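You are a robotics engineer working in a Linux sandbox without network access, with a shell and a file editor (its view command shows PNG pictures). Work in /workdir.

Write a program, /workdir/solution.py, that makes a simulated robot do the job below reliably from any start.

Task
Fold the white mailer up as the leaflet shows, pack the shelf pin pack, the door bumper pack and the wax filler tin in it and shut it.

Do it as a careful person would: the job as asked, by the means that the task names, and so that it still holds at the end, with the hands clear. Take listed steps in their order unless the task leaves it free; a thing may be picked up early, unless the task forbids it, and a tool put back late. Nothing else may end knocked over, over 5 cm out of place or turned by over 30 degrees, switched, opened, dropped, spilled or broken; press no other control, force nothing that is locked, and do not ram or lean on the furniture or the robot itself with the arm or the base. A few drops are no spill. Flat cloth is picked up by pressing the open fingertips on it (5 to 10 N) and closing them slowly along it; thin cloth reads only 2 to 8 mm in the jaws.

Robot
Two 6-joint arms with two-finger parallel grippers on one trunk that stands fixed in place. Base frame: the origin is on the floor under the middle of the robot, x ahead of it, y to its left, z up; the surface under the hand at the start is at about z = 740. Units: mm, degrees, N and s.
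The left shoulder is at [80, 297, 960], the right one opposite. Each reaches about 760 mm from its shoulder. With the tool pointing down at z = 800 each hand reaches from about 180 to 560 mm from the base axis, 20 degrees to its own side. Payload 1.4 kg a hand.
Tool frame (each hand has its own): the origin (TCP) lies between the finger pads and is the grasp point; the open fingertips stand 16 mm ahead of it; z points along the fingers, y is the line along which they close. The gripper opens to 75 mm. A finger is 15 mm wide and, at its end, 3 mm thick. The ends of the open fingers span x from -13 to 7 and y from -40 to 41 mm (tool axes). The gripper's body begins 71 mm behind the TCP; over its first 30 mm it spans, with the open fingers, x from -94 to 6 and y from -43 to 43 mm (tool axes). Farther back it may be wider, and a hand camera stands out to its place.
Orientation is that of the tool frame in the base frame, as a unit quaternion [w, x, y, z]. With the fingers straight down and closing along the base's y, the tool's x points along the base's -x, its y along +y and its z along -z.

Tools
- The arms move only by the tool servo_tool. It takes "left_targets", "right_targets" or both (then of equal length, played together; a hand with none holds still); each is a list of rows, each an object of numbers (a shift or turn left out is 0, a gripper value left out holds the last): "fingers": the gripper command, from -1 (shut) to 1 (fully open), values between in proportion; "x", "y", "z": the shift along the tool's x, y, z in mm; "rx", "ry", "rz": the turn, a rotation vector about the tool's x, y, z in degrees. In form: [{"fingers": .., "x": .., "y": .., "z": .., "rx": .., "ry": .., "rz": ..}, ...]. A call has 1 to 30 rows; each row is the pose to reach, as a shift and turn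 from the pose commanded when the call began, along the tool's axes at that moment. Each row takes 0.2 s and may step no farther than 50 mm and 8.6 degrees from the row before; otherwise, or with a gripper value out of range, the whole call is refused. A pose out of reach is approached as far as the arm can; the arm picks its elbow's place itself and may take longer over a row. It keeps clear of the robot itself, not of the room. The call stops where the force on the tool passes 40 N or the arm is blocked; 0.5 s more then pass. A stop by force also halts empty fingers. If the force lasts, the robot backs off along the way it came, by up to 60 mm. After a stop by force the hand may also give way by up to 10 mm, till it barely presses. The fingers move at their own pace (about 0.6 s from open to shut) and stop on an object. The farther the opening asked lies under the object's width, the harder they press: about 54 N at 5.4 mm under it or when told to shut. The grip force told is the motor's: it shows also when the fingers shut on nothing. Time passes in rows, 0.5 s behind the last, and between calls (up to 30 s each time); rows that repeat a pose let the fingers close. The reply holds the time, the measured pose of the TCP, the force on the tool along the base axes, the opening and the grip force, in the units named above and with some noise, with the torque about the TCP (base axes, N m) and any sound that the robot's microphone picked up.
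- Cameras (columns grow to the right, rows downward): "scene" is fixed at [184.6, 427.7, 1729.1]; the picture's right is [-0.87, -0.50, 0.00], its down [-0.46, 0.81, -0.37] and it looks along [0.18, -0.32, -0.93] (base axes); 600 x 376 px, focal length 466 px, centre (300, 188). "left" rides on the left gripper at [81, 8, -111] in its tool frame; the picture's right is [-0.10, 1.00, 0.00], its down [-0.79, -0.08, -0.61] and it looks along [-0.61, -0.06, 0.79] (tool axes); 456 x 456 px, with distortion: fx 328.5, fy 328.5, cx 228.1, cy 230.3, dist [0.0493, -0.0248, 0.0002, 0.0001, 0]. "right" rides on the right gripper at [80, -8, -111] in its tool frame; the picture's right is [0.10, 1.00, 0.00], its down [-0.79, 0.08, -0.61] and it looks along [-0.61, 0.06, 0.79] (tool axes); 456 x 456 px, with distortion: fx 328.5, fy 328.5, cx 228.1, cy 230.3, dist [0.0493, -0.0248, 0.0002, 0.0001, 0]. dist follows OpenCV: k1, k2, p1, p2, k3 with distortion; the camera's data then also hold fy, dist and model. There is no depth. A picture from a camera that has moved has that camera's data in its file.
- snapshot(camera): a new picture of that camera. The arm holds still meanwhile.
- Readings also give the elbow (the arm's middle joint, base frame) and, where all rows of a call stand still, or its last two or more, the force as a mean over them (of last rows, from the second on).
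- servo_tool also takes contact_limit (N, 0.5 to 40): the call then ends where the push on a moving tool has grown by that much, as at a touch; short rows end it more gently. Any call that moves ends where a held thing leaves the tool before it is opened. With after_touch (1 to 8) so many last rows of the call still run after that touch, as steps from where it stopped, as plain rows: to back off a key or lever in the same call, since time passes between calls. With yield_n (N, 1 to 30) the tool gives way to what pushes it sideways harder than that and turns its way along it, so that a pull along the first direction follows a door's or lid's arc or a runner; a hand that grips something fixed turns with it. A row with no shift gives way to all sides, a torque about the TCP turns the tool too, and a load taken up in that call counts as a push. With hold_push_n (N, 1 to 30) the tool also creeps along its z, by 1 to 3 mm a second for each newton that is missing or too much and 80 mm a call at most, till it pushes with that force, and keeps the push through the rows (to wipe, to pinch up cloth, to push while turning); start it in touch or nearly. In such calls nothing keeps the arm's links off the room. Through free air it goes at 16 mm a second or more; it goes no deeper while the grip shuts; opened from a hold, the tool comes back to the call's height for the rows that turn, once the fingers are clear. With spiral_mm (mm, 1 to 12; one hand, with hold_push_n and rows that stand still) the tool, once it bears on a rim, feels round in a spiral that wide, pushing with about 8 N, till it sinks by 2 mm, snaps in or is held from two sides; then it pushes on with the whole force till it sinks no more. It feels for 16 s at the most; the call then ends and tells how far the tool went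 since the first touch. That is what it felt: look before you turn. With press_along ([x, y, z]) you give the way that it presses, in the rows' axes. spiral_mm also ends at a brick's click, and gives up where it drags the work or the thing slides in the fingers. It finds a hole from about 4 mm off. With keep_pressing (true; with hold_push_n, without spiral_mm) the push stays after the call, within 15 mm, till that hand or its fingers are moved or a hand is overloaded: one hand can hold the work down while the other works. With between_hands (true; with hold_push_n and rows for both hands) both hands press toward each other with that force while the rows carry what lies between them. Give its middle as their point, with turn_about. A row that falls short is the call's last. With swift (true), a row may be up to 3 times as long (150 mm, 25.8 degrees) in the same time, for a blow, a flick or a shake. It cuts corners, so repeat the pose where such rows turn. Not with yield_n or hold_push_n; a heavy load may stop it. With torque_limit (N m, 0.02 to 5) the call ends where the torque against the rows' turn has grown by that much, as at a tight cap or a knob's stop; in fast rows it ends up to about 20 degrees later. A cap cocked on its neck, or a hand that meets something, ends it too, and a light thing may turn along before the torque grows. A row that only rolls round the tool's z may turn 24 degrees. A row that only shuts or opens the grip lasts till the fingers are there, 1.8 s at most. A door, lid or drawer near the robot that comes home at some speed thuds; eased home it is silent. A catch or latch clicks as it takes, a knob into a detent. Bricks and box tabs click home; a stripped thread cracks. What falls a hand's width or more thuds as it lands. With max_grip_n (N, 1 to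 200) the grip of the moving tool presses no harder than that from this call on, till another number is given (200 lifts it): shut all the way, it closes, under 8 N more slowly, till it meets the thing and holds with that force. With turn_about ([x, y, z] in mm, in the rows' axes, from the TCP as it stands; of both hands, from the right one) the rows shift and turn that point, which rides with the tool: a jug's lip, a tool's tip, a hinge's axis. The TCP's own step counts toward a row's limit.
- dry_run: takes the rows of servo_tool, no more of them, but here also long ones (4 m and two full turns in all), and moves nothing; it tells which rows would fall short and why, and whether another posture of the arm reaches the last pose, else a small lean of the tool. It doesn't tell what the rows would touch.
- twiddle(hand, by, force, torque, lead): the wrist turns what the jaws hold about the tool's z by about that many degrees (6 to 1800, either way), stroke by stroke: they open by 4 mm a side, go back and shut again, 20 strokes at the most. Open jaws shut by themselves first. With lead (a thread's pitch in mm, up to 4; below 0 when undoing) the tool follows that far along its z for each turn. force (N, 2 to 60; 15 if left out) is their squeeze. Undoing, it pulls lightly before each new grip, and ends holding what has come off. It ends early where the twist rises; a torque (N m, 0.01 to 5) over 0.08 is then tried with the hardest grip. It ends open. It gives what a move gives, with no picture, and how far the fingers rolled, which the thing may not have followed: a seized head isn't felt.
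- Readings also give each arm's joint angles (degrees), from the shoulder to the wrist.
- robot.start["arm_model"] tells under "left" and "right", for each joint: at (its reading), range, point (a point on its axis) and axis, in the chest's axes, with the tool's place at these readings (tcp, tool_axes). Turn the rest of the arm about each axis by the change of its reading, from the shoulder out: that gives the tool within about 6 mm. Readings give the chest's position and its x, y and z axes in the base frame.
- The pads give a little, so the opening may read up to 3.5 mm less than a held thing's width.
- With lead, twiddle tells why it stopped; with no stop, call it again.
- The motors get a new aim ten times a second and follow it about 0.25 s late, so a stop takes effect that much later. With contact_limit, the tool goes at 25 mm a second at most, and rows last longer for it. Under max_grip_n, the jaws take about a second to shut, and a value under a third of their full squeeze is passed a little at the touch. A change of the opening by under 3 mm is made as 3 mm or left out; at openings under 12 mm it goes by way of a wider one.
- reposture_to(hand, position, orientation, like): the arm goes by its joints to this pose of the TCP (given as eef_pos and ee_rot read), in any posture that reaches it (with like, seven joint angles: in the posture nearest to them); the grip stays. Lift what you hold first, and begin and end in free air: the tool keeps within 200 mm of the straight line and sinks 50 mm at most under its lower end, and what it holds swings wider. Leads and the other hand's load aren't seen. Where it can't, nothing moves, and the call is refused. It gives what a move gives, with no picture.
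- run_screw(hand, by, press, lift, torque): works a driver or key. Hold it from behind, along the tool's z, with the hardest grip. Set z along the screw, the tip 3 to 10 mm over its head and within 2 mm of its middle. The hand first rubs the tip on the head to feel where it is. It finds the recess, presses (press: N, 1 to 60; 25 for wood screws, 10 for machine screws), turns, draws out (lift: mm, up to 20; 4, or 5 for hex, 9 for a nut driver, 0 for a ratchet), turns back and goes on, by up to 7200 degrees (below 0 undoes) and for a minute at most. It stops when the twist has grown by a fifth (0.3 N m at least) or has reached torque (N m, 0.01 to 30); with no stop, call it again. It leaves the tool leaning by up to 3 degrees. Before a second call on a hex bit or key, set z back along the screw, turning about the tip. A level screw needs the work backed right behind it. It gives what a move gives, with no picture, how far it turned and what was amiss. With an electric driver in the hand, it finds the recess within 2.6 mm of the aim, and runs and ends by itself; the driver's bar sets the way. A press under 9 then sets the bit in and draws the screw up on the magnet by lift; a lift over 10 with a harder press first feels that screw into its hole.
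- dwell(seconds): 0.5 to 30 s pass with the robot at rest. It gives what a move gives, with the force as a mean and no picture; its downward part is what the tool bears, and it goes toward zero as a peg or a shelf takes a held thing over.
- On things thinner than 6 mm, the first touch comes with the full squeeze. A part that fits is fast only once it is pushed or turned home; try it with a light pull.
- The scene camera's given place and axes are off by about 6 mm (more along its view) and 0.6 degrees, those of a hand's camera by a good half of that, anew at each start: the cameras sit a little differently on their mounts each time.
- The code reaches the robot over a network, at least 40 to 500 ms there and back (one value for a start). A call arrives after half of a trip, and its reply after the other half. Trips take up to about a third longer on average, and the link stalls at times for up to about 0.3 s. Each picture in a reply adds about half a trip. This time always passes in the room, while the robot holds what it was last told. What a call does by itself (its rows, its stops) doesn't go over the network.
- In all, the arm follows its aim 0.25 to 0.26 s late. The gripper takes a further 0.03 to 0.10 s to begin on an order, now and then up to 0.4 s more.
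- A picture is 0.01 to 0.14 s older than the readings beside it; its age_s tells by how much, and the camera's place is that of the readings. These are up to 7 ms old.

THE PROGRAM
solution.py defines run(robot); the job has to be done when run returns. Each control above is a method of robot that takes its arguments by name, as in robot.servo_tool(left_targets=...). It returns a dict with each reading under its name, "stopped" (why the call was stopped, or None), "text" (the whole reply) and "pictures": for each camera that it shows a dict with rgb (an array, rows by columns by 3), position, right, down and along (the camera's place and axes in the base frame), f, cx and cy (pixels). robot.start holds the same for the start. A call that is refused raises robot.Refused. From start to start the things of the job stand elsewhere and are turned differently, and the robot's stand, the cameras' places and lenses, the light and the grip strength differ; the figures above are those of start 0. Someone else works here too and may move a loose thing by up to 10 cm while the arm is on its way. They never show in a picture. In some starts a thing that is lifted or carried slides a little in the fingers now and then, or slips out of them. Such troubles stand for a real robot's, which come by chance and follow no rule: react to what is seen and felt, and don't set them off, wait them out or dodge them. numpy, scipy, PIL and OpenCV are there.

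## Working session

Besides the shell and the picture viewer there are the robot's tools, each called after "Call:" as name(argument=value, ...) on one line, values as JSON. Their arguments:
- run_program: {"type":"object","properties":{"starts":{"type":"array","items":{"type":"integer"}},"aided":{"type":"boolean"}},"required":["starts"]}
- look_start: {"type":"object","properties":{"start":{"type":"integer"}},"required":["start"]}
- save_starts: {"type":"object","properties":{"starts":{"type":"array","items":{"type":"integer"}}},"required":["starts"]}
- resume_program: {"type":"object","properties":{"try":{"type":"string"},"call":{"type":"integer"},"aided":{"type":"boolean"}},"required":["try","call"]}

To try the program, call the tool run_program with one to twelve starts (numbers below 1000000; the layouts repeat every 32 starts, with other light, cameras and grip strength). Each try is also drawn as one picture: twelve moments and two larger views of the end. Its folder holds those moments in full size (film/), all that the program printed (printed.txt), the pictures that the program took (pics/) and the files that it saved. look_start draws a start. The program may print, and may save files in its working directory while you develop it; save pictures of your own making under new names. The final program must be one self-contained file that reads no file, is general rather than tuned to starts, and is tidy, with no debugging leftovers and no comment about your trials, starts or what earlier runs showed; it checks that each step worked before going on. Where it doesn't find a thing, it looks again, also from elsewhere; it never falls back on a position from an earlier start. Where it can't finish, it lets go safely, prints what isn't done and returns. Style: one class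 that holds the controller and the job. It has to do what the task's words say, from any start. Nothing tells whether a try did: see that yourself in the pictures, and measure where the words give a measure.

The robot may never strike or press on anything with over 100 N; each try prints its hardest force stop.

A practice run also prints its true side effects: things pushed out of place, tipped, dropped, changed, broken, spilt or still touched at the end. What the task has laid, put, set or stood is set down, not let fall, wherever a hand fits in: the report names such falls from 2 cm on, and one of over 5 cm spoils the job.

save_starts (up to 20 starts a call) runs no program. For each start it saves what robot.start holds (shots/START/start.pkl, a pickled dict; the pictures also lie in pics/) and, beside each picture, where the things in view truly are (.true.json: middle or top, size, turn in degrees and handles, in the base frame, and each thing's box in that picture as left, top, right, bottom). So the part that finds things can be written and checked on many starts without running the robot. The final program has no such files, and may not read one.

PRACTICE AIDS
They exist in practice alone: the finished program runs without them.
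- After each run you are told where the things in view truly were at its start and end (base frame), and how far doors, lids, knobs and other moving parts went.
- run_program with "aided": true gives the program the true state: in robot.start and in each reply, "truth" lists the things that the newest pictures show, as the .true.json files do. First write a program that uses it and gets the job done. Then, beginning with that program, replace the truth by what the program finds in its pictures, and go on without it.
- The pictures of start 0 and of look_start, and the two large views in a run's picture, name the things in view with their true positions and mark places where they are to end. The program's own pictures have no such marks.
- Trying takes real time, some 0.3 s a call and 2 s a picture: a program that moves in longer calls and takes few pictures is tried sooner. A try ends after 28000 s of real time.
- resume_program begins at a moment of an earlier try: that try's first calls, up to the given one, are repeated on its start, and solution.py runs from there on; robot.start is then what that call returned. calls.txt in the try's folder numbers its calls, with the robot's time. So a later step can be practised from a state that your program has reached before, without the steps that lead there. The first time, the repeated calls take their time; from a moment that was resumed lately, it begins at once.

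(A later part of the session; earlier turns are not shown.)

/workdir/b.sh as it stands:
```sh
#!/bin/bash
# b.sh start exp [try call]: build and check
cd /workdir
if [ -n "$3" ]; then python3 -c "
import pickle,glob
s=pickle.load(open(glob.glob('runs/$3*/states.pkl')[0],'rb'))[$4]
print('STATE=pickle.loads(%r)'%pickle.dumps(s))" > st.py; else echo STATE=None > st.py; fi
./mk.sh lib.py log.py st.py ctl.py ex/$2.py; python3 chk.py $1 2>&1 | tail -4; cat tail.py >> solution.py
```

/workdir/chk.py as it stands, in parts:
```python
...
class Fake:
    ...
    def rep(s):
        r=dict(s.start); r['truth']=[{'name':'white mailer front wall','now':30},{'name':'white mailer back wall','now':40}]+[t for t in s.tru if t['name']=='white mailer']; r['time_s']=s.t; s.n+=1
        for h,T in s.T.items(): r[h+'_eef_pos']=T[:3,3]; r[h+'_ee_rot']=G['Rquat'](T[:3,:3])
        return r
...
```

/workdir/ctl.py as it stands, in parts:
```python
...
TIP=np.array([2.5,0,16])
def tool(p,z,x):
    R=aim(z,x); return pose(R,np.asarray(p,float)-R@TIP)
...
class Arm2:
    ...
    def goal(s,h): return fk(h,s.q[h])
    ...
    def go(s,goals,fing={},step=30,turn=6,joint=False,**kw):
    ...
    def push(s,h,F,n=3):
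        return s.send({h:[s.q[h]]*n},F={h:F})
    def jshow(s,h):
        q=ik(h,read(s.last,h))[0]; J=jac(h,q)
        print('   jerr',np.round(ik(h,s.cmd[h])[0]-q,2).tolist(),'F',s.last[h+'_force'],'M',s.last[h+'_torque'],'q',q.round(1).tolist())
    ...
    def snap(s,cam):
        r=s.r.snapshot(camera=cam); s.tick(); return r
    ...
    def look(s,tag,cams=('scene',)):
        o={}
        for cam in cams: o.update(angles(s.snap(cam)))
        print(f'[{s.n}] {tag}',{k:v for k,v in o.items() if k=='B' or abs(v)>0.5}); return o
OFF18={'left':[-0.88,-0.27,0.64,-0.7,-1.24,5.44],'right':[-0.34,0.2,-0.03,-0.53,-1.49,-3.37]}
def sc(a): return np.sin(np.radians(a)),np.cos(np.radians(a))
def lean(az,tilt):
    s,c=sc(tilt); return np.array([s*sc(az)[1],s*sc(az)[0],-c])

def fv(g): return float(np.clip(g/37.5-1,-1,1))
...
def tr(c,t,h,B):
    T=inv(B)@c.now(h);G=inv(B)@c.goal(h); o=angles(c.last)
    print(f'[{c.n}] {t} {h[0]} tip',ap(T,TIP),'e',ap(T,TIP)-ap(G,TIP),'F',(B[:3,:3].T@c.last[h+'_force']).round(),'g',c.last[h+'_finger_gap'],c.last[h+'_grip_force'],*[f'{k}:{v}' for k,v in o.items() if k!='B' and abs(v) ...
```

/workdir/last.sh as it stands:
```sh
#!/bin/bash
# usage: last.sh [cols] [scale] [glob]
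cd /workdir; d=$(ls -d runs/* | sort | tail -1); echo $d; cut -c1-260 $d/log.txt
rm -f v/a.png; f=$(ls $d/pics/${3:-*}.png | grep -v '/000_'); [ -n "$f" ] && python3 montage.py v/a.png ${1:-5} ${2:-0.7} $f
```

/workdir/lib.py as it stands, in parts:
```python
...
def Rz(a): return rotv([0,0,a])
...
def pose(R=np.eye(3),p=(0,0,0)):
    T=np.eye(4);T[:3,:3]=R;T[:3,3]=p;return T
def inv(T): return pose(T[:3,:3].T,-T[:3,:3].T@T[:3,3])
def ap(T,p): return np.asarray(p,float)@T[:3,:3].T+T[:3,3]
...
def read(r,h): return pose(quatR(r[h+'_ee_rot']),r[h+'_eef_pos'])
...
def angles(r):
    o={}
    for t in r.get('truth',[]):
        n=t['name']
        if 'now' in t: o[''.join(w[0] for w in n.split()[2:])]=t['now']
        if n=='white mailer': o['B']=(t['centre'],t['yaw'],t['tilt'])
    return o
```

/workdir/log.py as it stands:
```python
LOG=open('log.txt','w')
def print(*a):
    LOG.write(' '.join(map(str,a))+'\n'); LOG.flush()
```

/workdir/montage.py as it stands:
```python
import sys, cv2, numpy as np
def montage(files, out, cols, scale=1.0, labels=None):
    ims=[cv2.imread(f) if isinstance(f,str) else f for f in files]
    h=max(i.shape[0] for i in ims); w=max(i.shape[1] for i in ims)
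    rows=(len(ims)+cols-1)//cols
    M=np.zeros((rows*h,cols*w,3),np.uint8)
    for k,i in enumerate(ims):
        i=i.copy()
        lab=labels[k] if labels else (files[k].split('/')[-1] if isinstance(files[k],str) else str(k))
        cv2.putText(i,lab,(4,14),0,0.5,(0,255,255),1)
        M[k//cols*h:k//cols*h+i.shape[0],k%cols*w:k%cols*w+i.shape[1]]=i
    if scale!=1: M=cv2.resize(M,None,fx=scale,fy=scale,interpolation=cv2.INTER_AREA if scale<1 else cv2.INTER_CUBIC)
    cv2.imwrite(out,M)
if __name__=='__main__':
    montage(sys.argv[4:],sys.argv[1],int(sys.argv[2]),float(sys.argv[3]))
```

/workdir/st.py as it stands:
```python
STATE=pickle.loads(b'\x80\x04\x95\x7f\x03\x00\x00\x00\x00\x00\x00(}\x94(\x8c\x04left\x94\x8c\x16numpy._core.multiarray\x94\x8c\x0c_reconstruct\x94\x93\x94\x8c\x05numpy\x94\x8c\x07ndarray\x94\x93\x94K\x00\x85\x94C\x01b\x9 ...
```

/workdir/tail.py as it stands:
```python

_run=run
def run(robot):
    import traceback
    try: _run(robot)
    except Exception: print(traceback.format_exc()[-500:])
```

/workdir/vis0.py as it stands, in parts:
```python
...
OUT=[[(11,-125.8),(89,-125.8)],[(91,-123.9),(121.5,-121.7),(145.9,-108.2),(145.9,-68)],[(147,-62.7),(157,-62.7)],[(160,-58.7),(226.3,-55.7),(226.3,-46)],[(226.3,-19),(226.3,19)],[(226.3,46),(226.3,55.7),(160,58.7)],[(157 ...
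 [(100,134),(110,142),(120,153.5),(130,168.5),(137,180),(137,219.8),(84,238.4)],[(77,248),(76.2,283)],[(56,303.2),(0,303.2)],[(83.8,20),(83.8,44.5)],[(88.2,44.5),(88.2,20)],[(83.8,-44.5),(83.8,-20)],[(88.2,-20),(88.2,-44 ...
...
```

```bash
cd /workdir; ./last.sh 4 0.7
```

```text
runs/015_start18
[33] hold r tip [56.  21.5 -0.1] e [ 1.  -3.5 -1.1] F [ 0. -0. 14.] g 0.0 36.9 fw:25.8 [443.0, 115.0, 741.0] -90.0 0
[35] 70 l tip [-71.8 -90.2  47.8] e [-1.8 -2.7 -2.1] F [-0. -2.  0.] g 0.0 41.0 fw:26.3 [443.0, 115.0, 741.0] -90.0 0
[36] rest l tip [ -69.3 -125.1   10.2] e [ 0.7  0.8 -1.3] F [-1.  1.  2.] g 0.0 40.9 fw:7.5 [443.0, 115.0, 741.0] -90.0 0
[37] 90 l tip [-71.4 -65.5  52.3] e [-1.4  0.  -1.5] F [-1. -3. -0.] g 0.0 40.3 fw:18.2 [443.0, 115.0, 741.0] -90.0 0
[38] rest l tip [ -72.  -123.5   20.4] e [-2.  -2.3 -1.2] F [0. 1. 1.] g 0.0 41.4 fw:16.9 [443.0, 115.0, 741.0] -90.0 0
[39] 110 l tip [-72.4 -47.4  50.6] e [-2.4 -0.9 -0.8] F [-2. -3.  0.] g 0.0 40.9 fw:18.2 [443.0, 115.0, 741.0] -90.0 0
[40] rest l tip [ -70.7 -117.8   29.2] e [-0.7 -3.  -1.7] F [2. 2. 0.] g 0.0 40.8 fw:18.2 [443.0, 115.0, 741.0] -90.0 0
[41] 130 l tip [-71.8 -29.5  42. ] e [-1.8  0.8 -1.3] F [-2. -2.  1.] g 0.0 40.7 fw:18.2 [443.0, 115.0, 741.0] -90.0 0
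[42] rest l tip [ -70.2 -109.7   38.4] e [-0.2 -2.8 -0.3] F [-1.  2. -1.] g 0.0 40.3 fw:18.2 [443.0, 115.0, 741.0] -90.0 0
[43] 150 l tip [-72.7 -18.1  29.3] e [-2.7 -0.1 -0.8] F [-1. -2. -0.] g 0.0 41.3 fw:18.2 [443.0, 115.0, 741.0] -90.0 0
[45] rest l tip [-69.1 -98.9  44.8] e [ 0.9 -1.2 -0.4] F [ 1.  2. -1.] g 0.0 40.4 fw:18.2 [443.0, 115.0, 741.0] -90.0 0
[46] 170 l tip [-72.3 -10.5  12.8] e [-2.3  0.3 -0.7] F [-1. -2.  2.] g 0.0 40.9 fw:18.2 [443.0, 115.0, 741.0] -90.0 0
[48] rest l tip [-70.7 -83.6  51.6] e [-0.7 -1.4 -0. ] F [ 0.  2. -2.] g 0.0 41.0 fw:18.2 [443.0, 115.0, 741.0] -90.0 0
[50] end {'B': ([443.0, 115.0, 741.0], -90.0, 0), 'fw': 18.2}
```

View /workdir/v/a.png

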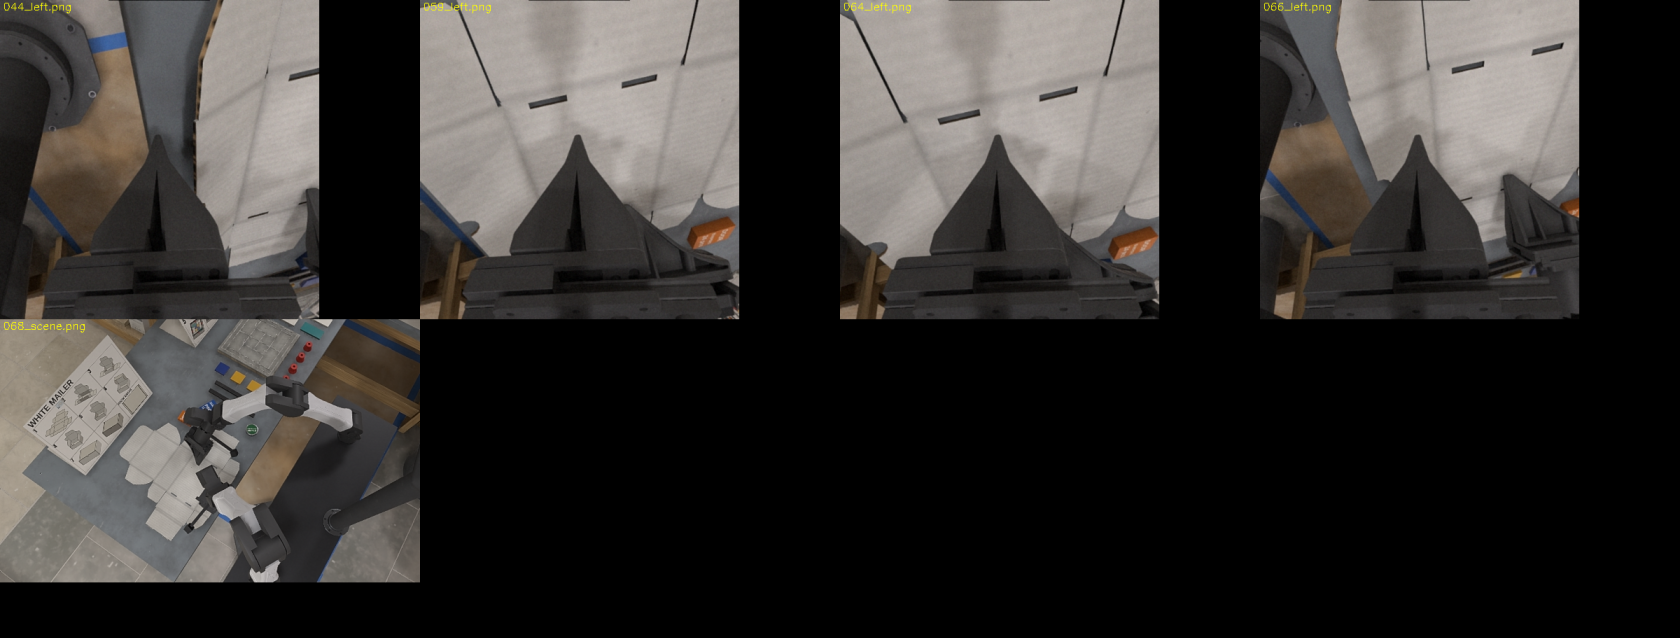

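```bash
cd /workdir; cat > ex/e11.py <<'E'
def run(robot):
    c=Arm2(robot,OFF18,STATE); B=pose(Rz(-90),[443,115,740]); h='left'
    def fin(y,z,t,g):
        s,k=sc(t); return B@tool(np.array([-70,y,z])+np.array([0,k,s])*g/2,[0,s,-k],[-1,0,0])
    def arc(a):
        s,k=sc(a)
        if a<=90: return fin(-61.5-(64.3-6)*k+7,max(8,1.5+64.3*s-14),np.interp(a,[20,60,90],[35,30,15]),40)
        return fin(-61.5-50*k-1*s,1.5+50*s-3*k,np.interp(a,[90,120],[15,5]),0)
    c.go({h:fin(-135,60,35,40)},{h:fv(40)}); c.go({h:fin(-135,12,35,40)},step=8); c.snap(h)
    c.go({h:[arc(a) for a in range(20,71,5)]}); tr(c,70,h,B)
    if angles(c.last)['fw']<40: return
    c.go({h:[arc(a) for a in range(70,19,-5)]}); tr(c,'rest',h,B)
    c.go({h:[arc(a) for a in range(20,91,5)]}); tr(c,90,h,B); c.snap(h)
    c.go({h:[arc(a) for a in range(90,29,-5)]}); tr(c,'rest',h,B)
    c.go({h:[fin(-135,30,30,40),fin(-135,100,30,40)]}); c.go({h:fin(-135,100,35,0)},{h:-1}); c.go({h:fin(-135,30,35,0)})
    def arc(a):
        s,k=sc(a); return fin(-61.5-48*k-2*s,1.5+48*s-3*k,np.interp(a,[50,120],[35,5]),0)
    lo=40
    for top in (110,130,150,170):
        c.go({h:[arc(a) for a in range(lo,top+1,5)]}); tr(c,top,h,B)
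        if top>140: c.snap(h)
        lo=int(max(20,(top-15)*.55-10)//5*5)
        c.go({h:[arc(a) for a in range(top,lo-1,-5)]}); tr(c,'rest',h,B)
    c.look('end',[h,'scene'])
E
sed -i "s/'now':30}/'now':45}/" chk.py; ./b.sh 18 e11 015 34
```

```text
ok calls 23 time 57 margin 18.8
```

```bash
cd /workdir; cut -c1-80 runs/015_start18/calls.txt | sed -n '1,3p;28,36p'
```

```text
1 4.2 s servo_tool
2 4.6 s snapshot
3 6.6 s servo_tool
28 51.3 s servo_tool
29 53.6 s servo_tool
30 55.0 s servo_tool
31 58.7 s servo_tool
32 61.1 s servo_tool
33 62.6 s servo_tool
34 63.1 s snapshot
35 66.5 s servo_tool
36 69.7 s servo_tool
```

Call:
resume_program(try="015_start18", call=34, aided=true)

```text
start 18: the program ran to its end; ended at 128 s after 23 calls; force stops 0; side effects: wj mailer is still touched; picture: runs/016_start18/film.png
truly, at the start (base frame, mm): white mailer middle [444.0, 116.0, 741.0], turned -90.0 degrees; shelf pin pack middle [561.0, -162.0, 749.0], turned 156.0 degrees; white mailer inside top [448.0, 116.0, 743.0], turned -90.0 degrees; door bumper pack middle [611.0, -77.0, 748.0], turned -87.0 degrees; wax filler tin middle [370.0, -177.0, 749.0], turned -148.0 degrees; white mailer front wall middle [351.0, 116.0, 741.0], turned to 0.0 degrees (shut 90.0, open 0.0); white mailer left front ear middle [352.0, 234.0, 741.0], turned to -0.0 degrees (shut 90.0, open 0.0); white mailer right front ear middle [351.0, -1.0, 741.0], turned to -0.0 degrees (shut 90.0, open 0.0); white mailer right inner wall middle [443.0, -81.0, 741.0], turned to 0.0 degrees (shut 90.0, open 0.0); white mailer right wall top middle [443.0, -46.0, 741.0], turned to 0.0 degrees (shut 90.0, open 0.0); white mailer right outer wall middle [444.0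, -10.0, 741.0], turned to 0.0 degrees (shut 90.0, open 0.0); white mailer left outer wall middle [445.0, 242.0, 741.0], turned to 0.0 degrees (shut 90.0, open 0.0); white mailer left wall top middle [445.0, 278.0, 741.0], turned to 0.0 degrees (shut 90.0, open 0.0); black liner middle [500.0, -235.0, 747.0], turned 0.0 degrees; white mailer left inner wall middle [446.0, 313.0, 741.0], turned to 0.0 degrees (shut 90.0, open 0.0); white mailer back wall middle [539.0, 115.0, 741.0], turned to -0.0 degrees (shut 90.0, open 0.0)
truly, at the end (base frame, mm): white mailer middle [458.0, 121.0, 741.0], turned -99.0 degrees; shelf pin pack middle [561.0, -162.0, 749.0], turned 156.0 degrees; white mailer inside top [462.0, 120.0, 743.0], turned -99.0 degrees; door bumper pack middle [611.0, -77.0, 748.0], turned -87.0 degrees; wax filler tin middle [370.0, -177.0, 749.0], turned -148.0 degrees; white mailer right outer wall middle [438.0, -4.0, 742.0], turned to 0.1 degrees (shut 90.0, open 0.0); white mailer front wall middle [369.0, 135.0, 756.0], turned to 25.9 degrees (shut 90.0, open 0.0); white mailer left front ear middle [389.0, 251.0, 755.0], turned to 0.0 degrees (shut 90.0, open 0.0); white mailer right back ear middle [531.0, -10.0, 742.0], turned to 0.0 degrees (shut 90.0, open 0.0); white mailer back wall middle [551.0, 106.0, 741.0], turned to 0.0 degrees (shut 90.0, open 0.0); white mailer right wall top middle [433.0, -39.0, 742.0], turned to -0.0 degrees (shut 90.0, open 0.0); white mailer right front ear middle [351.0, 19.0, 755.0], turned to 0.0 degrees (shut 90.0, open 0.0); white mailer right inner wall middle [427.0, -74.0, 742.0], turned to -0.0 degrees (shut 90.0, open 0.0); white mailer left outer wall middle [478.0, 245.0, 742.0], turned to 0.0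 degrees (shut 90.0, open 0.0); white mailer right lid wing middle [626.0, -14.0, 742.0], turned to 0.0 degrees (shut 90.0, open 0.0); white mailer left wall top middle [484.0, 280.0, 742.0], turned to -0.0 degrees (shut 90.0, open 0.0)
truly, parts that move: white mailer front wall turns from 90 (shut) to 0 (open) degrees: 0 at the start, 0 to 46.8 on the way, 25.9 at the end; white mailer left front ear turns from 90 (shut) to 0 (open) degrees: -0 at the start, -0 to -0 on the way, 0 at the end; white mailer right front ear turns from 90 (shut) to 0 (open) degrees: -0 at the start, -0 to -0 on the way, 0 at the end; white mailer right inner wall turns from 90 (shut) to 0 (open) degrees: 0 at the start, 0 to 0 on the way, -0 at the end; white mailer right wall top turns from 90 (shut) to 0 (open) degrees: 0 at the start, 0 to 0 on the way, -0 at the end; white mailer right outer wall turns from 90 (shut) to 0 (open) degrees: 0 at the start, 0 to 0.2 on the way, 0.1 at the end; white mailer left outer wall turns from 90 (shut) to 0 (open) degrees: 0 at the start, 0 to 0.4 on the way, 0 at the end; white mailer left wall top turns from 90 (shut) to 0 (open) degrees: 0 at the start, 0 to 0 on the way, -0 at the end
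```

```bash
cd /workdir; ./last.sh 4 0.7 | head -30
```

```text
runs/016_start18
[38] 70 l tip [-78.9 -73.4  45.4] e [ -8.9 -17.1 -10.9] F [-1. -3. -1.] g 40.0 0.9 fw:46.5 [448.0, 117.0, 741.0] -93.0 0
[39] rest l tip [-72.  -96.1  18.4] e [-2.  -3.2 -2.6] F [0. 0. 2.] g 40.0 0.0 fw:26.4 [449.0, 117.0, 741.0] -93.0 0
[40] 90 l tip [-82.3 -59.2  47.1] e [-12.3 -24.   -9.9] F [-3. -5.  2.] g 40.3 1.8 fw:46.8 [458.0, 121.0, 741.0] -99.0 0
[42] rest l tip [-71.1 -92.3  26.9] e [-1.1 -3.9 -3.9] F [-1.  0.  1.] g 40.0 0.0 fw:25.9 [458.0, 121.0, 741.0] -99.0 0
[46] 110 l tip [-71.3 -47.   46.4] e [-1.3 -0.1 -1.2] F [-1. -3.  0.] g 0.0 40.7 fw:25.9 [458.0, 121.0, 741.0] -99.0 0
[47] rest l tip [ -71.2 -103.6   26.9] e [-1.2 -4.  -3.1] F [-0.  0.  2.] g 0.0 40.8 fw:25.9 [458.0, 121.0, 741.0] -99.0 0
[48] 130 l tip [-71.2 -30.7  40.5] e [-1.2  1.5  0.3] F [-2. -4.  0.] g 0.0 40.4 fw:25.9 [458.0, 121.0, 741.0] -99.0 0
[49] rest l tip [-70.8 -98.2  33.2] e [-0.8 -4.3 -3.1] F [-0.  0.  0.] g 0.0 41.3 fw:25.9 [458.0, 121.0, 741.0] -99.0 0
[50] 150 l tip [-70.1 -21.1  27. ] e [-0.1 -0.2 -1.1] F [-2. -2.  1.] g 0.0 40.7 fw:25.9 [458.0, 121.0, 741.0] -99.0 0
[52] rest l tip [-69.4 -87.4  41.9] e [ 0.6 -0.2  0.3] F [ 2.  2. -1.] g 0.0 40.9 fw:25.9 [458.0, 121.0, 741.0] -99.0 0
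[53] 170 l tip [-71.1 -13.   11.4] e [-1.1  1.6 -1.4] F [-0. -1. -0.] g 0.0 40.8 fw:25.9 [458.0, 121.0, 741.0] -99.0 0
[55] rest l tip [-70.  -78.2  46.3] e [-0.  -2.3 -0.8] F [ 1.  2. -0.] g 0.0 40.7 fw:25.9 [458.0, 121.0, 741.0] -99.0 0
[57] end {'B': ([458.0, 121.0, 741.0], -99.0, 0), 'fw': 25.9}
```

```bash
cd /workdir; ls runs/016_start18/film runs/016_start18/pics; python3 montage.py v/a.png 3 0.9 runs/016_start18/film/0[1-3]*.png runs/016_start18/pics/05[0-9]_left.png
```

```text
runs/016_start18/film:
00_51s.png
01_59s.png
02_65s.png
03_71s.png
04_78s.png
05_84s.png
06_92s.png
07_101s.png
08_110s.png
09_121s.png
10_128s.png
11_128s.png

runs/016_start18/pics:
045_left.json
045_left.png
049_left.json
049_left.png
055_left.json
055_left.png
069_left.json
069_left.png
073_left.json
073_left.png
075_left.json
075_left.png
076_scene.json
076_scene.png
```

View /workdir/v/a.png

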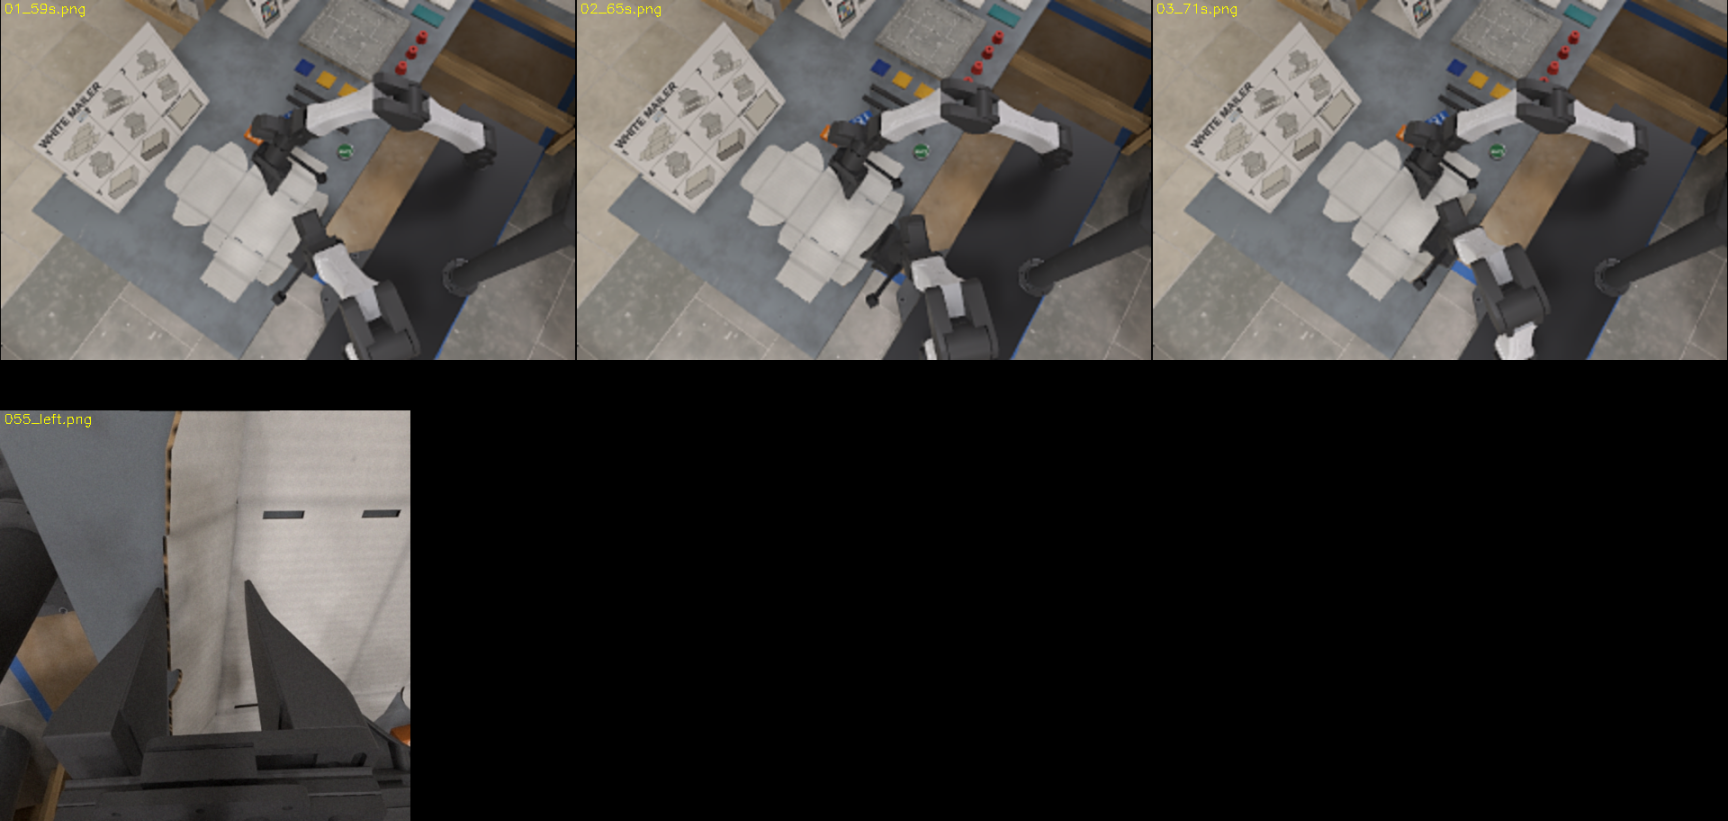

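```bash
cd /workdir
cat > ex/e11.py <<'E'
def run(robot):
    c=Arm2(robot,OFF18,STATE); B=pose(Rz(-91),[461,107,740]); h='left'
    hold=lambda z: B@tool([25,30,z],lean(180,38),[0,-1,0])
    fin=lambda y,z,t: B@tool([-45,y,z],lean(65,t),[-1,0,0])
    def arc(a):
        s,k=sc(a); return fin(-61.5-48*k-3*s,1.5+48*s-3*k,np.interp(a,[50,130],[52,22]))
    c.go({'right':hold(60),h:fin(-125,90,52)},{'right':-1,h:-1},joint=True,max_grip_n=200)
    c.go({'right':hold(1),h:fin(-125,25,52)},step=8); c.push('right',[0,0,-18]); tr(c,'hold','right',B); c.snap(h)
    lo=35
    for top in (90,120,140,160,180):
        c.go({h:[arc(a) for a in range(lo,top+1,5)]}); tr(c,top,h,B); c.jshow(h)
        if top>150: c.snap(h)
        if angles(c.last)['fw']<60: break
        lo=int(max(20,(top-15)*.5-10)//5*5)
        c.go({h:[arc(a) for a in range(top,lo-1,-5)]}); tr(c,'rest',h,B)
    c.look('end',[h])
E
sed -i "s/'now':45}/'now':65}/" chk.py; ./b.sh 18 e11 014 43
```

```text
ok calls 17 time 55 margin 5.2
```

Call:
resume_program(try="014_start18", call=43, aided=true)

```text
start 18: the program ran to its end; ended at 157 s after 17 calls; force stops 0; side effects: wj mailer is still touched; picture: runs/017_start18/film.png
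truly, at the start (base frame, mm): white mailer middle [444.0, 116.0, 741.0], turned -90.0 degrees; shelf pin pack middle [561.0, -162.0, 749.0], turned 156.0 degrees; white mailer inside top [448.0, 116.0, 743.0], turned -90.0 degrees; door bumper pack middle [611.0, -77.0, 748.0], turned -87.0 degrees; wax filler tin middle [370.0, -177.0, 749.0], turned -148.0 degrees; white mailer front wall middle [351.0, 116.0, 741.0], turned to 0.0 degrees (shut 90.0, open 0.0); white mailer left front ear middle [352.0, 234.0, 741.0], turned to -0.0 degrees (shut 90.0, open 0.0); white mailer right front ear middle [351.0, -1.0, 741.0], turned to -0.0 degrees (shut 90.0, open 0.0); white mailer right inner wall middle [443.0, -81.0, 741.0], turned to 0.0 degrees (shut 90.0, open 0.0); white mailer right wall top middle [443.0, -46.0, 741.0], turned to 0.0 degrees (shut 90.0, open 0.0); white mailer right outer wall middle [444.0, -10.0, 741.0], turned to 0.0 degrees (shut 90.0, open 0.0); white mailer left outer wall middle [445.0, 242.0, 741.0], turned to 0.0 degrees (shut 90.0, open 0.0); white mailer left wall top middle [445.0, 278.0, 741.0], turned to 0.0 degrees (shut 90.0, open 0.0); black liner middle [500.0, -235.0, 747.0], turned 0.0 degrees; white mailer left inner wall middle [446.0, 313.0, 741.0], turned to 0.0 degrees (shut 90.0, open 0.0); white mailer back wall middle [539.0, 115.0, 741.0], turned to -0.0 degrees (shut 90.0, open 0.0)
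truly, at the end (base frame, mm): white mailer middle [462.0, 108.0, 741.0], turned -91.0 degrees; shelf pin pack middle [561.0, -162.0, 749.0], turned 156.0 degrees; white mailer inside top [466.0, 108.0, 743.0], turned -91.0 degrees; wax filler tin middle [370.0, -177.0, 749.0], turned -148.0 degrees; white mailer front wall middle [398.0, 110.0, 774.0], turned to 85.7 degrees (shut 90.0, open 0.0); white mailer left front ear middle [389.0, 225.0, 772.0], turned to -25.3 degrees (shut 90.0, open 0.0); white mailer back wall middle [556.0, 106.0, 741.0], turned to 0.0 degrees (shut 90.0, open 0.0); white mailer right outer wall middle [459.0, -18.0, 742.0], turned to 0.0 degrees (shut 90.0, open 0.0); white mailer right back ear middle [552.0, -11.0, 742.0], turned to 0.0 degrees (shut 90.0, open 0.0); white mailer right wall top middle [458.0, -53.0, 742.0], turned to -0.0 degrees (shut 90.0, open 0.0); white mailer right front ear middle [384.0, -5.0, 772.0], turned to -25.3 degrees (shut 90.0, open 0.0); white mailer left outer wall middle [464.0, 234.0, 742.0], turned to 0.0 degrees (shut 90.0, open 0.0); white mailer left wall top middle [465.0, 270.0, 742.0], turned to -0.0 degrees (shut 90.0, open 0.0); white mailer lid middle [648.0, 104.0, 741.0], turned to -0.0 degrees (shut 90.0, open 0.0); white mailer right inner wall middle [457.0, -89.0, 742.0], turned to 0.0 degrees (shut 90.0, open 0.0); white mailer left back ear middle [557.0, 224.0, 742.0], turned to 0.1 degrees (shut 90.0, open 0.0)
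truly, parts that move: white mailer front wall turns from 90 (shut) to 0 (open) degrees: 0 at the start, 0 to 149.1 on the way, 85.7 at the end; white mailer left front ear turns from 90 (shut) to 0 (open) degrees: -0 at the start, -34.4 to -0 on the way, -25.3 at the end; white mailer right front ear turns from 90 (shut) to 0 (open) degrees: -0 at the start, -34.4 to -0 on the way, -25.3 at the end; white mailer right inner wall turns from 90 (shut) to 0 (open) degrees: 0 at the start, 0 to 0 on the way, 0 at the end; white mailer right wall top turns from 90 (shut) to 0 (open) degrees: 0 at the start, 0 to 0 on the way, -0 at the end; white mailer right outer wall turns from 90 (shut) to 0 (open) degrees: 0 at the start, 0 to 0.2 on the way, 0 at the end; white mailer left outer wall turns from 90 (shut) to 0 (open) degrees: 0 at the start, 0 to 0.4 on the way, 0 at the end; white mailer left wall top turns from 90 (shut) to 0 (open) degrees: 0 at the start, -0.1 to 0 on the way, -0 at the end
```

```bash
cd /workdir; ./last.sh 4 0.7 | head -30
```

```text
runs/017_start18
[46] hold r tip [27.8 27.5 -1.2] e [ 2.8 -2.5 -2.2] F [ 0. -0. 21.] g 0.0 40.6 fw:55.9 [461.0, 108.0, 741.0] -91.0 0
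[48] 90 l tip [-46.1 -73.2  42.8] e [-1.1 -8.7 -6.7] F [-0. -3.  2.] g 0.0 36.8 fw:75.4 [461.0, 108.0, 741.0] -91.0 0
   jerr [-0.8, 0.33, -0.97, -0.88, -0.08, -0.25] F [-2.6, 0.5, 2.5] M [0.03, 0.06, -0.04] q [33.2, 15.8, 144.9, -15.2, 94.6, -69.7]
[49] rest l tip [ -47.9 -111.6   15.4] e [-2.9 -5.4 -3.6] F [0. 2. 3.] g 0.0 37.3 fw:56.2 [461.0, 108.0, 741.0] -91.0 0
[50] 120 l tip [-49.4 -60.7  33.6] e [ -4.4 -20.6 -11. ] F [-2. -6.  2.] g 0.0 37.1 fw:90.7 [461.0, 108.0, 741.0] -91.0 0
   jerr [-0.66, 0.62, -1.44, -2.73, 0.86, -0.68] F [-5.5, 2.1, 2.2] M [-0.03, -0.04, -0.02] q [30.1, 22.7, 127.6, 8.5, 91.4, -68.9]
[51] rest l tip [ -47.4 -105.5   25.9] e [-2.4 -5.3 -4.2] F [-0. -0.  1.] g 0.0 37.1 fw:56.2 [461.0, 108.0, 741.0] -91.0 0
[52] 140 l tip [-49.4 -47.7  27.3] e [ -4.4 -21.   -7.3] F [-0. -7.  3.] g 0.0 37.2 fw:115.5 [461.0, 108.0, 741.0] -91.0 0
   jerr [-0.62, 0.95, -1.1, -4.61, 0.87, -1.33] F [-6.5, 0.5, 3.3] M [0.01, 0.01, 0.06] q [28.9, 27.6, 120.1, 15.1, 90.8, -69.5]
[53] rest l tip [-47.2 -99.5  31.2] e [-2.2 -4.9 -5.1] F [0. 0. 3.] g 0.0 36.4 fw:61.0 [461.0, 108.0, 741.0] -91.0 0
[54] 160 l tip [-48.6 -33.7  23.3] e [ -3.6 -16.3   2.6] F [-2. -9. 10.] g 0.0 36.7 fw:138.9 lfe:-7.3 rfe:-7.3 [462.0, 108.0, 741.0] -91.0 0
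   jerr [-0.67, 2.29, -0.79, -5.18, 0.24, -1.25] F [-8.9, 2.1, 10.1] M [0.0, 0.04, 0.01] q [28.3, 29.8, 118.1, 13.7, 91.1, -70.2]
[56] rest l tip [-46.8 -91.9  36.3] e [-1.8 -3.8 -5.3] F [-0.  1.  0.] g 0.0 36.4 fw:75.1 lfe:-1.3 rfe:-1.3 [462.0, 108.0, 741.0] -91.0 0
[57] 180 l tip [-47.5 -25.9  21.2] e [ -2.5 -12.4  16.7] F [ -1. -12.  19.] g 0.0 36.6 fw:147.8 lfe:-28.3 rfe:-28.3 [462.0, 108.0, 741.0] -91.0 0
   jerr [-1.0, 4.49, -0.76, -6.16, -0.77, -1.46] F [-12.2, 1.0, 19.1] M [0.05, 0.08, 0.03] q [28.3, 30.9, 117.7, 11.9, 92.0, -70.2]
[59] rest l tip [-46.7 -83.8  41.9] e [-1.7 -3.  -3.7] F [ 0. -0.  1.] g 0.0 37.0 fw:85.7 lfe:-25.3 rfe:-25.3 [462.0, 108.0, 741.0] -91.0 0
[60] end {'B': ([462.0, 108.0, 741.0], -91.0, 0), 'fw': 85.7, 'lfe': -25.3, 'rfe': -25.3}
```

```bash
cd /workdir
cat > lay.py <<'E'
from vis0 import *
import json,glob
L=[]
for s in range(32):
    th={}
    for f in glob.glob(f'shots/{s}/pics/*.true.json'):
        for t in json.load(open(f))['things']: th.setdefault(t['name']+(str(t.get('centre')) if 'mailer' not in t['name'] and t['name'] not in('shelf pin pack','door bumper pack','wax filler tin') else ''),t)
    L.append(th)
if __name__=='__main__':
    ims=[]
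    for s,th in enumerate(L):
        im=np.full((270,300,3),255,np.uint8); px=lambda P:np.c_[150+(-np.asarray(P)[:,1]+100)*.3,270-(np.asarray(P)[:,0]-0)*.3].astype(np.int32)
        for n,t in th.items():
            if n=='white mailer':
                B=pose(Rz(t['yaw']),t['centre']); o=np.array([p for q in OUT[:-4] for p in q]); o=np.r_[o,o[::-1]*[-1,1]]
                cv2.polylines(im,[px(ap(B,np.c_[o,o[:,0]*0]))],True,(0,0,0),1); cv2.putText(im,f"{s}: {t['centre'][0]:.0f},{t['centre'][1]:.0f} {t['yaw']:.0f}",(2,12),0,.45,(0,0,200))
            elif 'mailer' not in n and 'size' in t and 'centre' in t:
                B=pose(Rz(t.get('yaw',0)),t['centre']); a,b=np.array(t['size'][:2])/2
                col={'shelf':(255,0,0),'door ':(0,140,255),'wax f':(0,160,0)}.get(n[:5],(120,120,120))
                cv2.fillPoly(im,[px(ap(B,[[a,b,0],[-a,b,0],[-a,-b,0],[a,-b,0]]))],col)
        for y in(300,-300): cv2.circle(im,tuple(map(int,px([[60,y]])[0])),5,(0,0,255),-1)
        cv2.rectangle(im,(0,0),(299,269),(200,200,200)); ims.append(im)
    cv2.imwrite('v/a.png',np.vstack([np.hstack(ims[i:i+6]+[ims[0]*0]*(6-len(ims[i:i+6]))) for i in range(0,32,6)]))
E
python3 lay.py
```

```text
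(no output)
```

View /workdir/v/a.png

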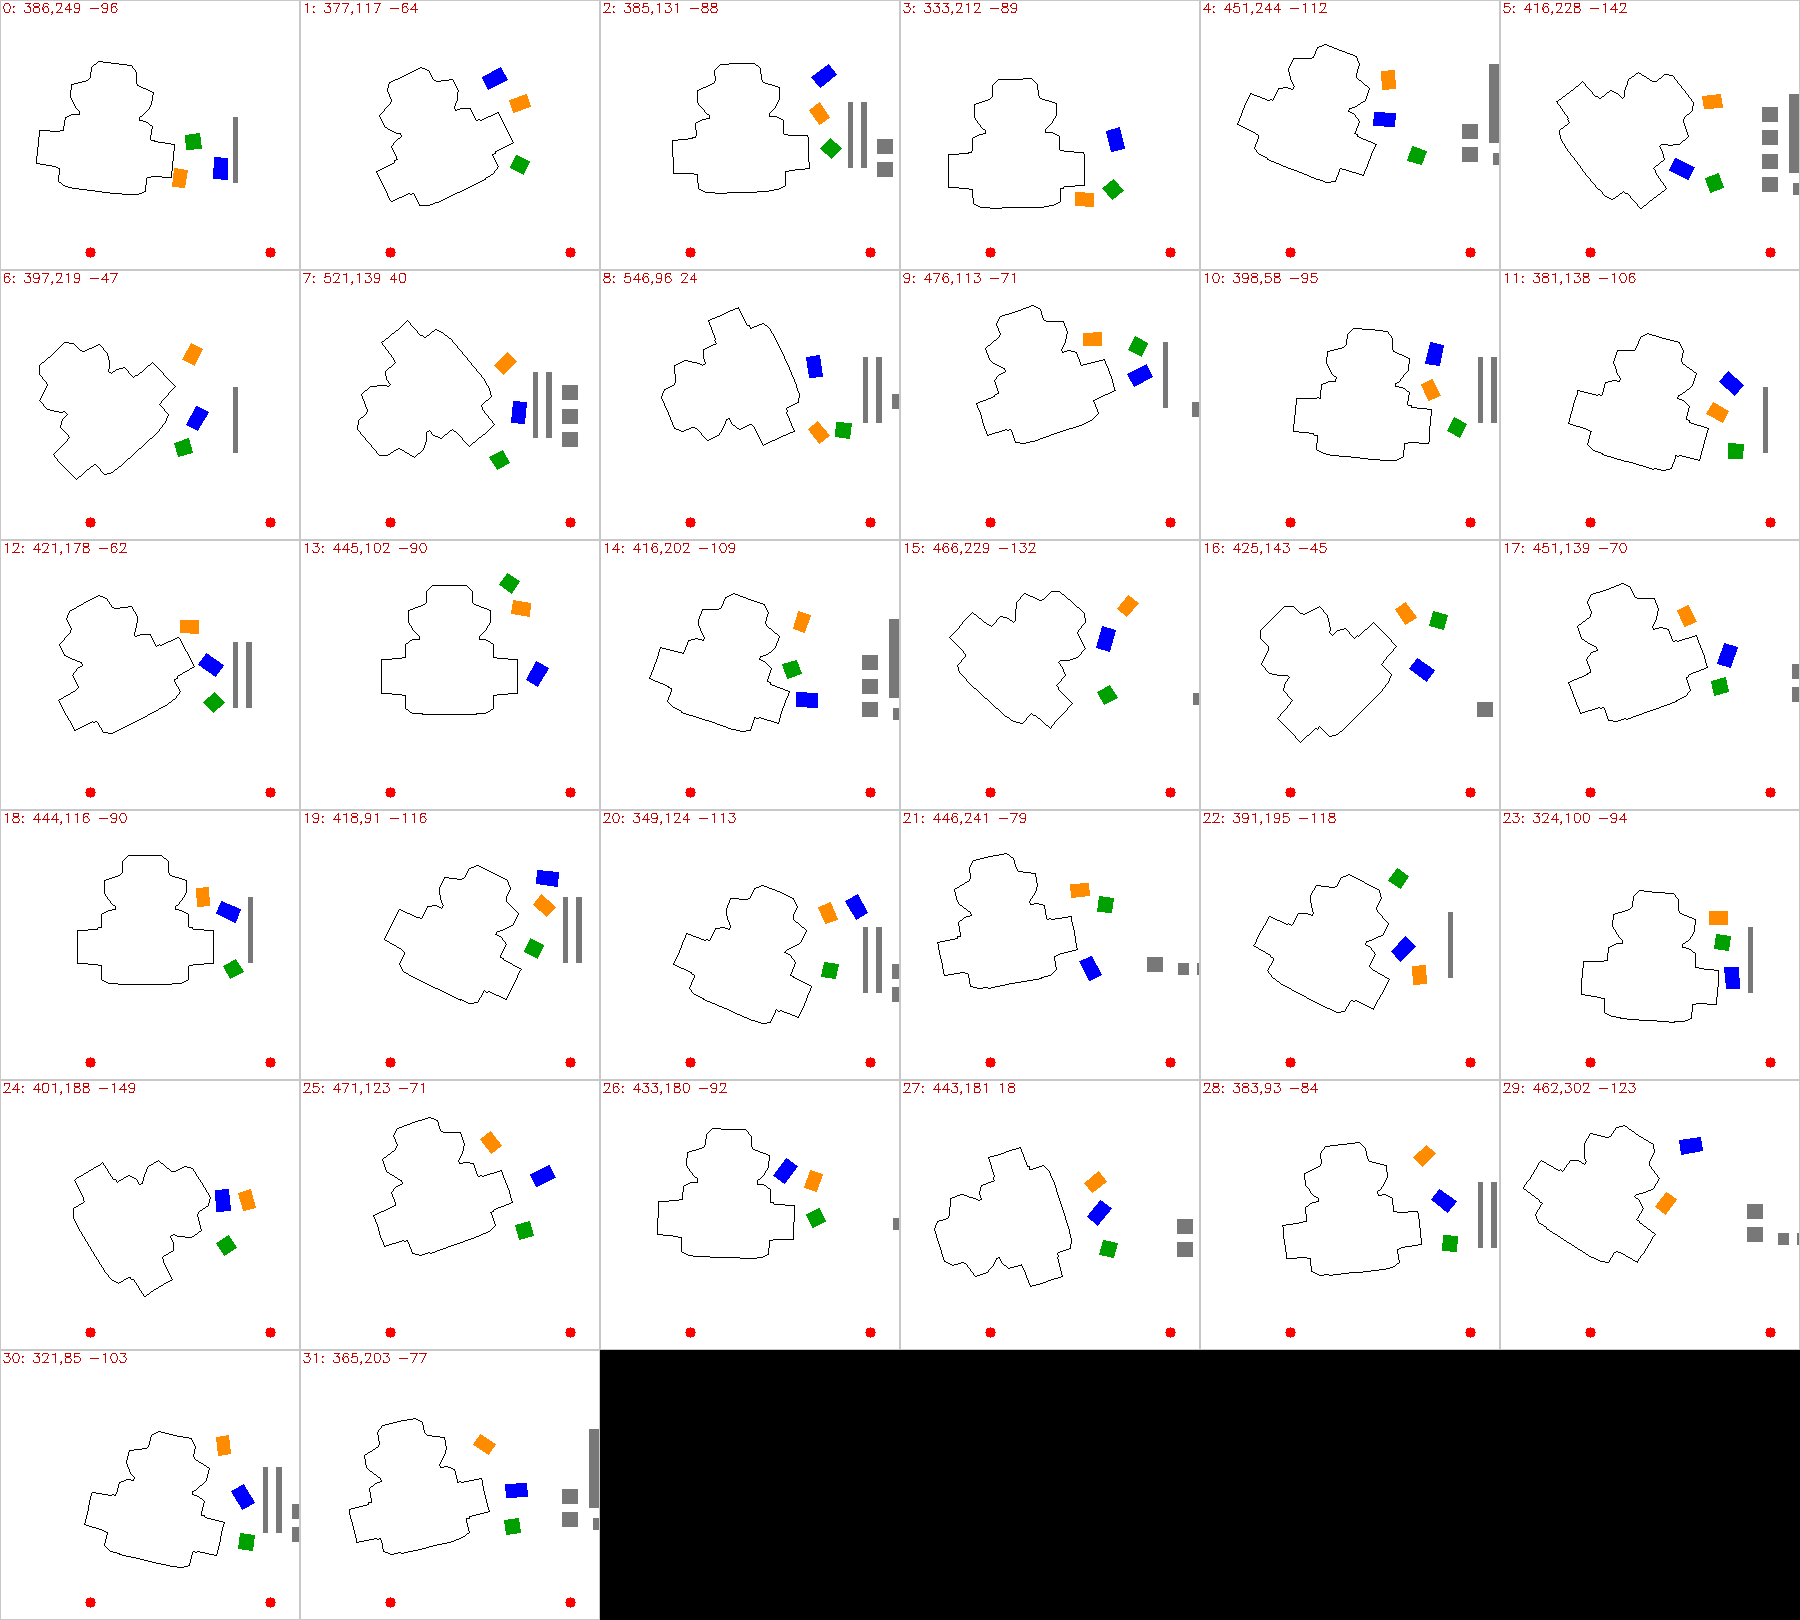

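```bash
cd /workdir; cat > ex/e12.py <<'E'
def run(robot):
    c=Arm2(robot,OFF18,STATE); B=pose(Rz(-91),[462,108,740]); h='left'; Z=np.array([0,0,1.]); w=[0,-1,0]
    def ear(a,z=40,r=42):
        s,k=sc(a); return B@tool([-90-r*k,-63+r*s,z],lean(20,15),w)
    c.go({h:[B@tool([-47,-100,50],lean(65,50),[-1,0,0]),B@tool([-80,-110,85],lean(50,30),[-1,-.6,0]),ear(-55,85),ear(-55)]}); c.snap(h)
    for top in (115,135):
        c.go({h:[ear(a) for a in range(-50 if top==115 else 50,top+1,10)]+[ear(top)]}); tr(c,top,h,B)
        c.go({h:[ear(a) for a in range(top,49,-10)]}); tr(c,'rest',h,B)
        if angles(c.last).get('lfe',0)>84: break
    c.go({h:ear(50,90)}); c.snap(h)
    def pin(A,u,a,gap,w,dz=0):
        s,k=sc(a); u=np.array(u,float); e=k*u+s*Z
        return B@tool(np.array(A)+dz*Z+e*gap/2,s*u-k*Z,w)
    A=[-158,0,3];u=[-1,0,0];a0=-2.5;g0=74;g=67
    c.go({h:[pin(A,u,a0,g0,w,90),pin(A,u,a0,g0,w,10)]},{h:1},max_grip_n=7); c.snap(h)
    c.go({h:pin(A,u,a0,g0,w,-1.5)},step=4)
    e=(inv(c.goal(h))@B)[:3,:3]@np.array(u); c.pt[h]=TIP-np.sign(e[1])*np.array([0,g/2,0])
    c.push(h,[0,0,-12]); tr(c,'press',h,B)
    c.go({h:[pin(A,u,a0,g,w,-1)]*4},{h:-1}); tr(c,'pinch',h,B)
    c.go({h:[pin(A,u,a,g,w,-1) for a in np.linspace(a0,45,8)[1:]]},turn=3); tr(c,45,h,B); c.snap(h)
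    c.go({h:[pin(A,u,45,74,w,-1)]*2},{h:1}); c.push(h,[0,0,0]); c.pt[h]=TIP
    c.go({h:[pin(A,u,45,74,w,10),pin(A,u,20,74,w,50)]}); tr(c,'rest',h,B)
    def fin(u,z,t,g=0,y=-8):
        s,k=sc(t); return B@tool([-93.2-u-k*g/2,y,1.5+z-s*g/2],[s,0,-k],w)
    c.go({h:[fin(145,70,30),fin(150,30,60),fin(145,6,60)]},{h:-1},max_grip_n=30); c.go({h:fin(118,5,60)},step=6); tr(c,'under',h,B); c.snap(h)
    P=lambda b,R: (R*sc(b)[1],R*sc(b)[0])
    c.go({h:[fin(*P(b,np.interp(b,[0,40],[116,106])),60) for b in range(5,46,5)]},step=10); tr(c,45,h,B); c.snap(h)
    c.go({h:[fin(*P(b,106),np.interp(b,[45,90],[60,50])) for b in range(50,91,5)]},step=10); tr(c,90,h,B); c.snap(h)
    def seq(K,n=6):
        K=np.array(K,float); t=np.arange(1,n*(len(K)-1)+1)/n
        V=np.array([np.interp(t,np.arange(len(K)),K[:,i]) for i in range(4)]).T
        c.go({h:[fin(u,z,t,g) for u,z,t,g in V]},{h:[fv(g) for g in V[:,3]]},step=49,turn=8)
    K=[(0,106,50,0),(-15,102,48,30),(-30,95,45,58),(-45,70,22,52),(-42,50,8,44),(-32,36,2,34),(-20,27,0,22),(-9,24,0,8)]
    seq(K[:3]); tr(c,'psi45',h,B); c.snap(h)
    for i in range(2,7): seq(K[i:i+2]); tr(c,K[i+1],h,B)
    c.snap(h); c.go({h:[fin(*K[-1])]*4},{h:-1}); tr(c,'shut',h,B); print(c.last['text'][-300:])
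    c.go({h:[fin(-20,24,0,33)]*2},{h:fv(33)}); c.go({h:fin(-20,110,0,33)}); tr(c,'rest',h,B); c.look('end',[h])
E
./b.sh 18 e12 017 60
```

```text
    ~~~~~~~~^^^
  File "<string>", line 237, in run
  File "<string>", line 167, in go
Exception: reach left [461.  365.1 779.5]
```

```bash
cd /workdir; python3 - <<'E'
s=open('ex/e12.py').read()
s=s.replace("return B@tool([-93.2-u-k*g/2,y,1.5+z-s*g/2],[s,0,-k],w)","return B@tool([-93.2-u-k*g/2,y,1.5+z-s*g/2],[s,.45,-k],[0,-1,0])")
s=s.replace("return B@tool(np.array(A)+dz*Z+e*gap/2,s*u-k*Z,w)","return B@tool(np.array(A)+dz*Z+e*gap/2,s*u-k*Z+[0,.2,0],w)")
open('ex/e12.py','w').write(s)
E
./b.sh 18 e12 017 60
```

```text
ok calls 37 time 63 margin 10.6
```

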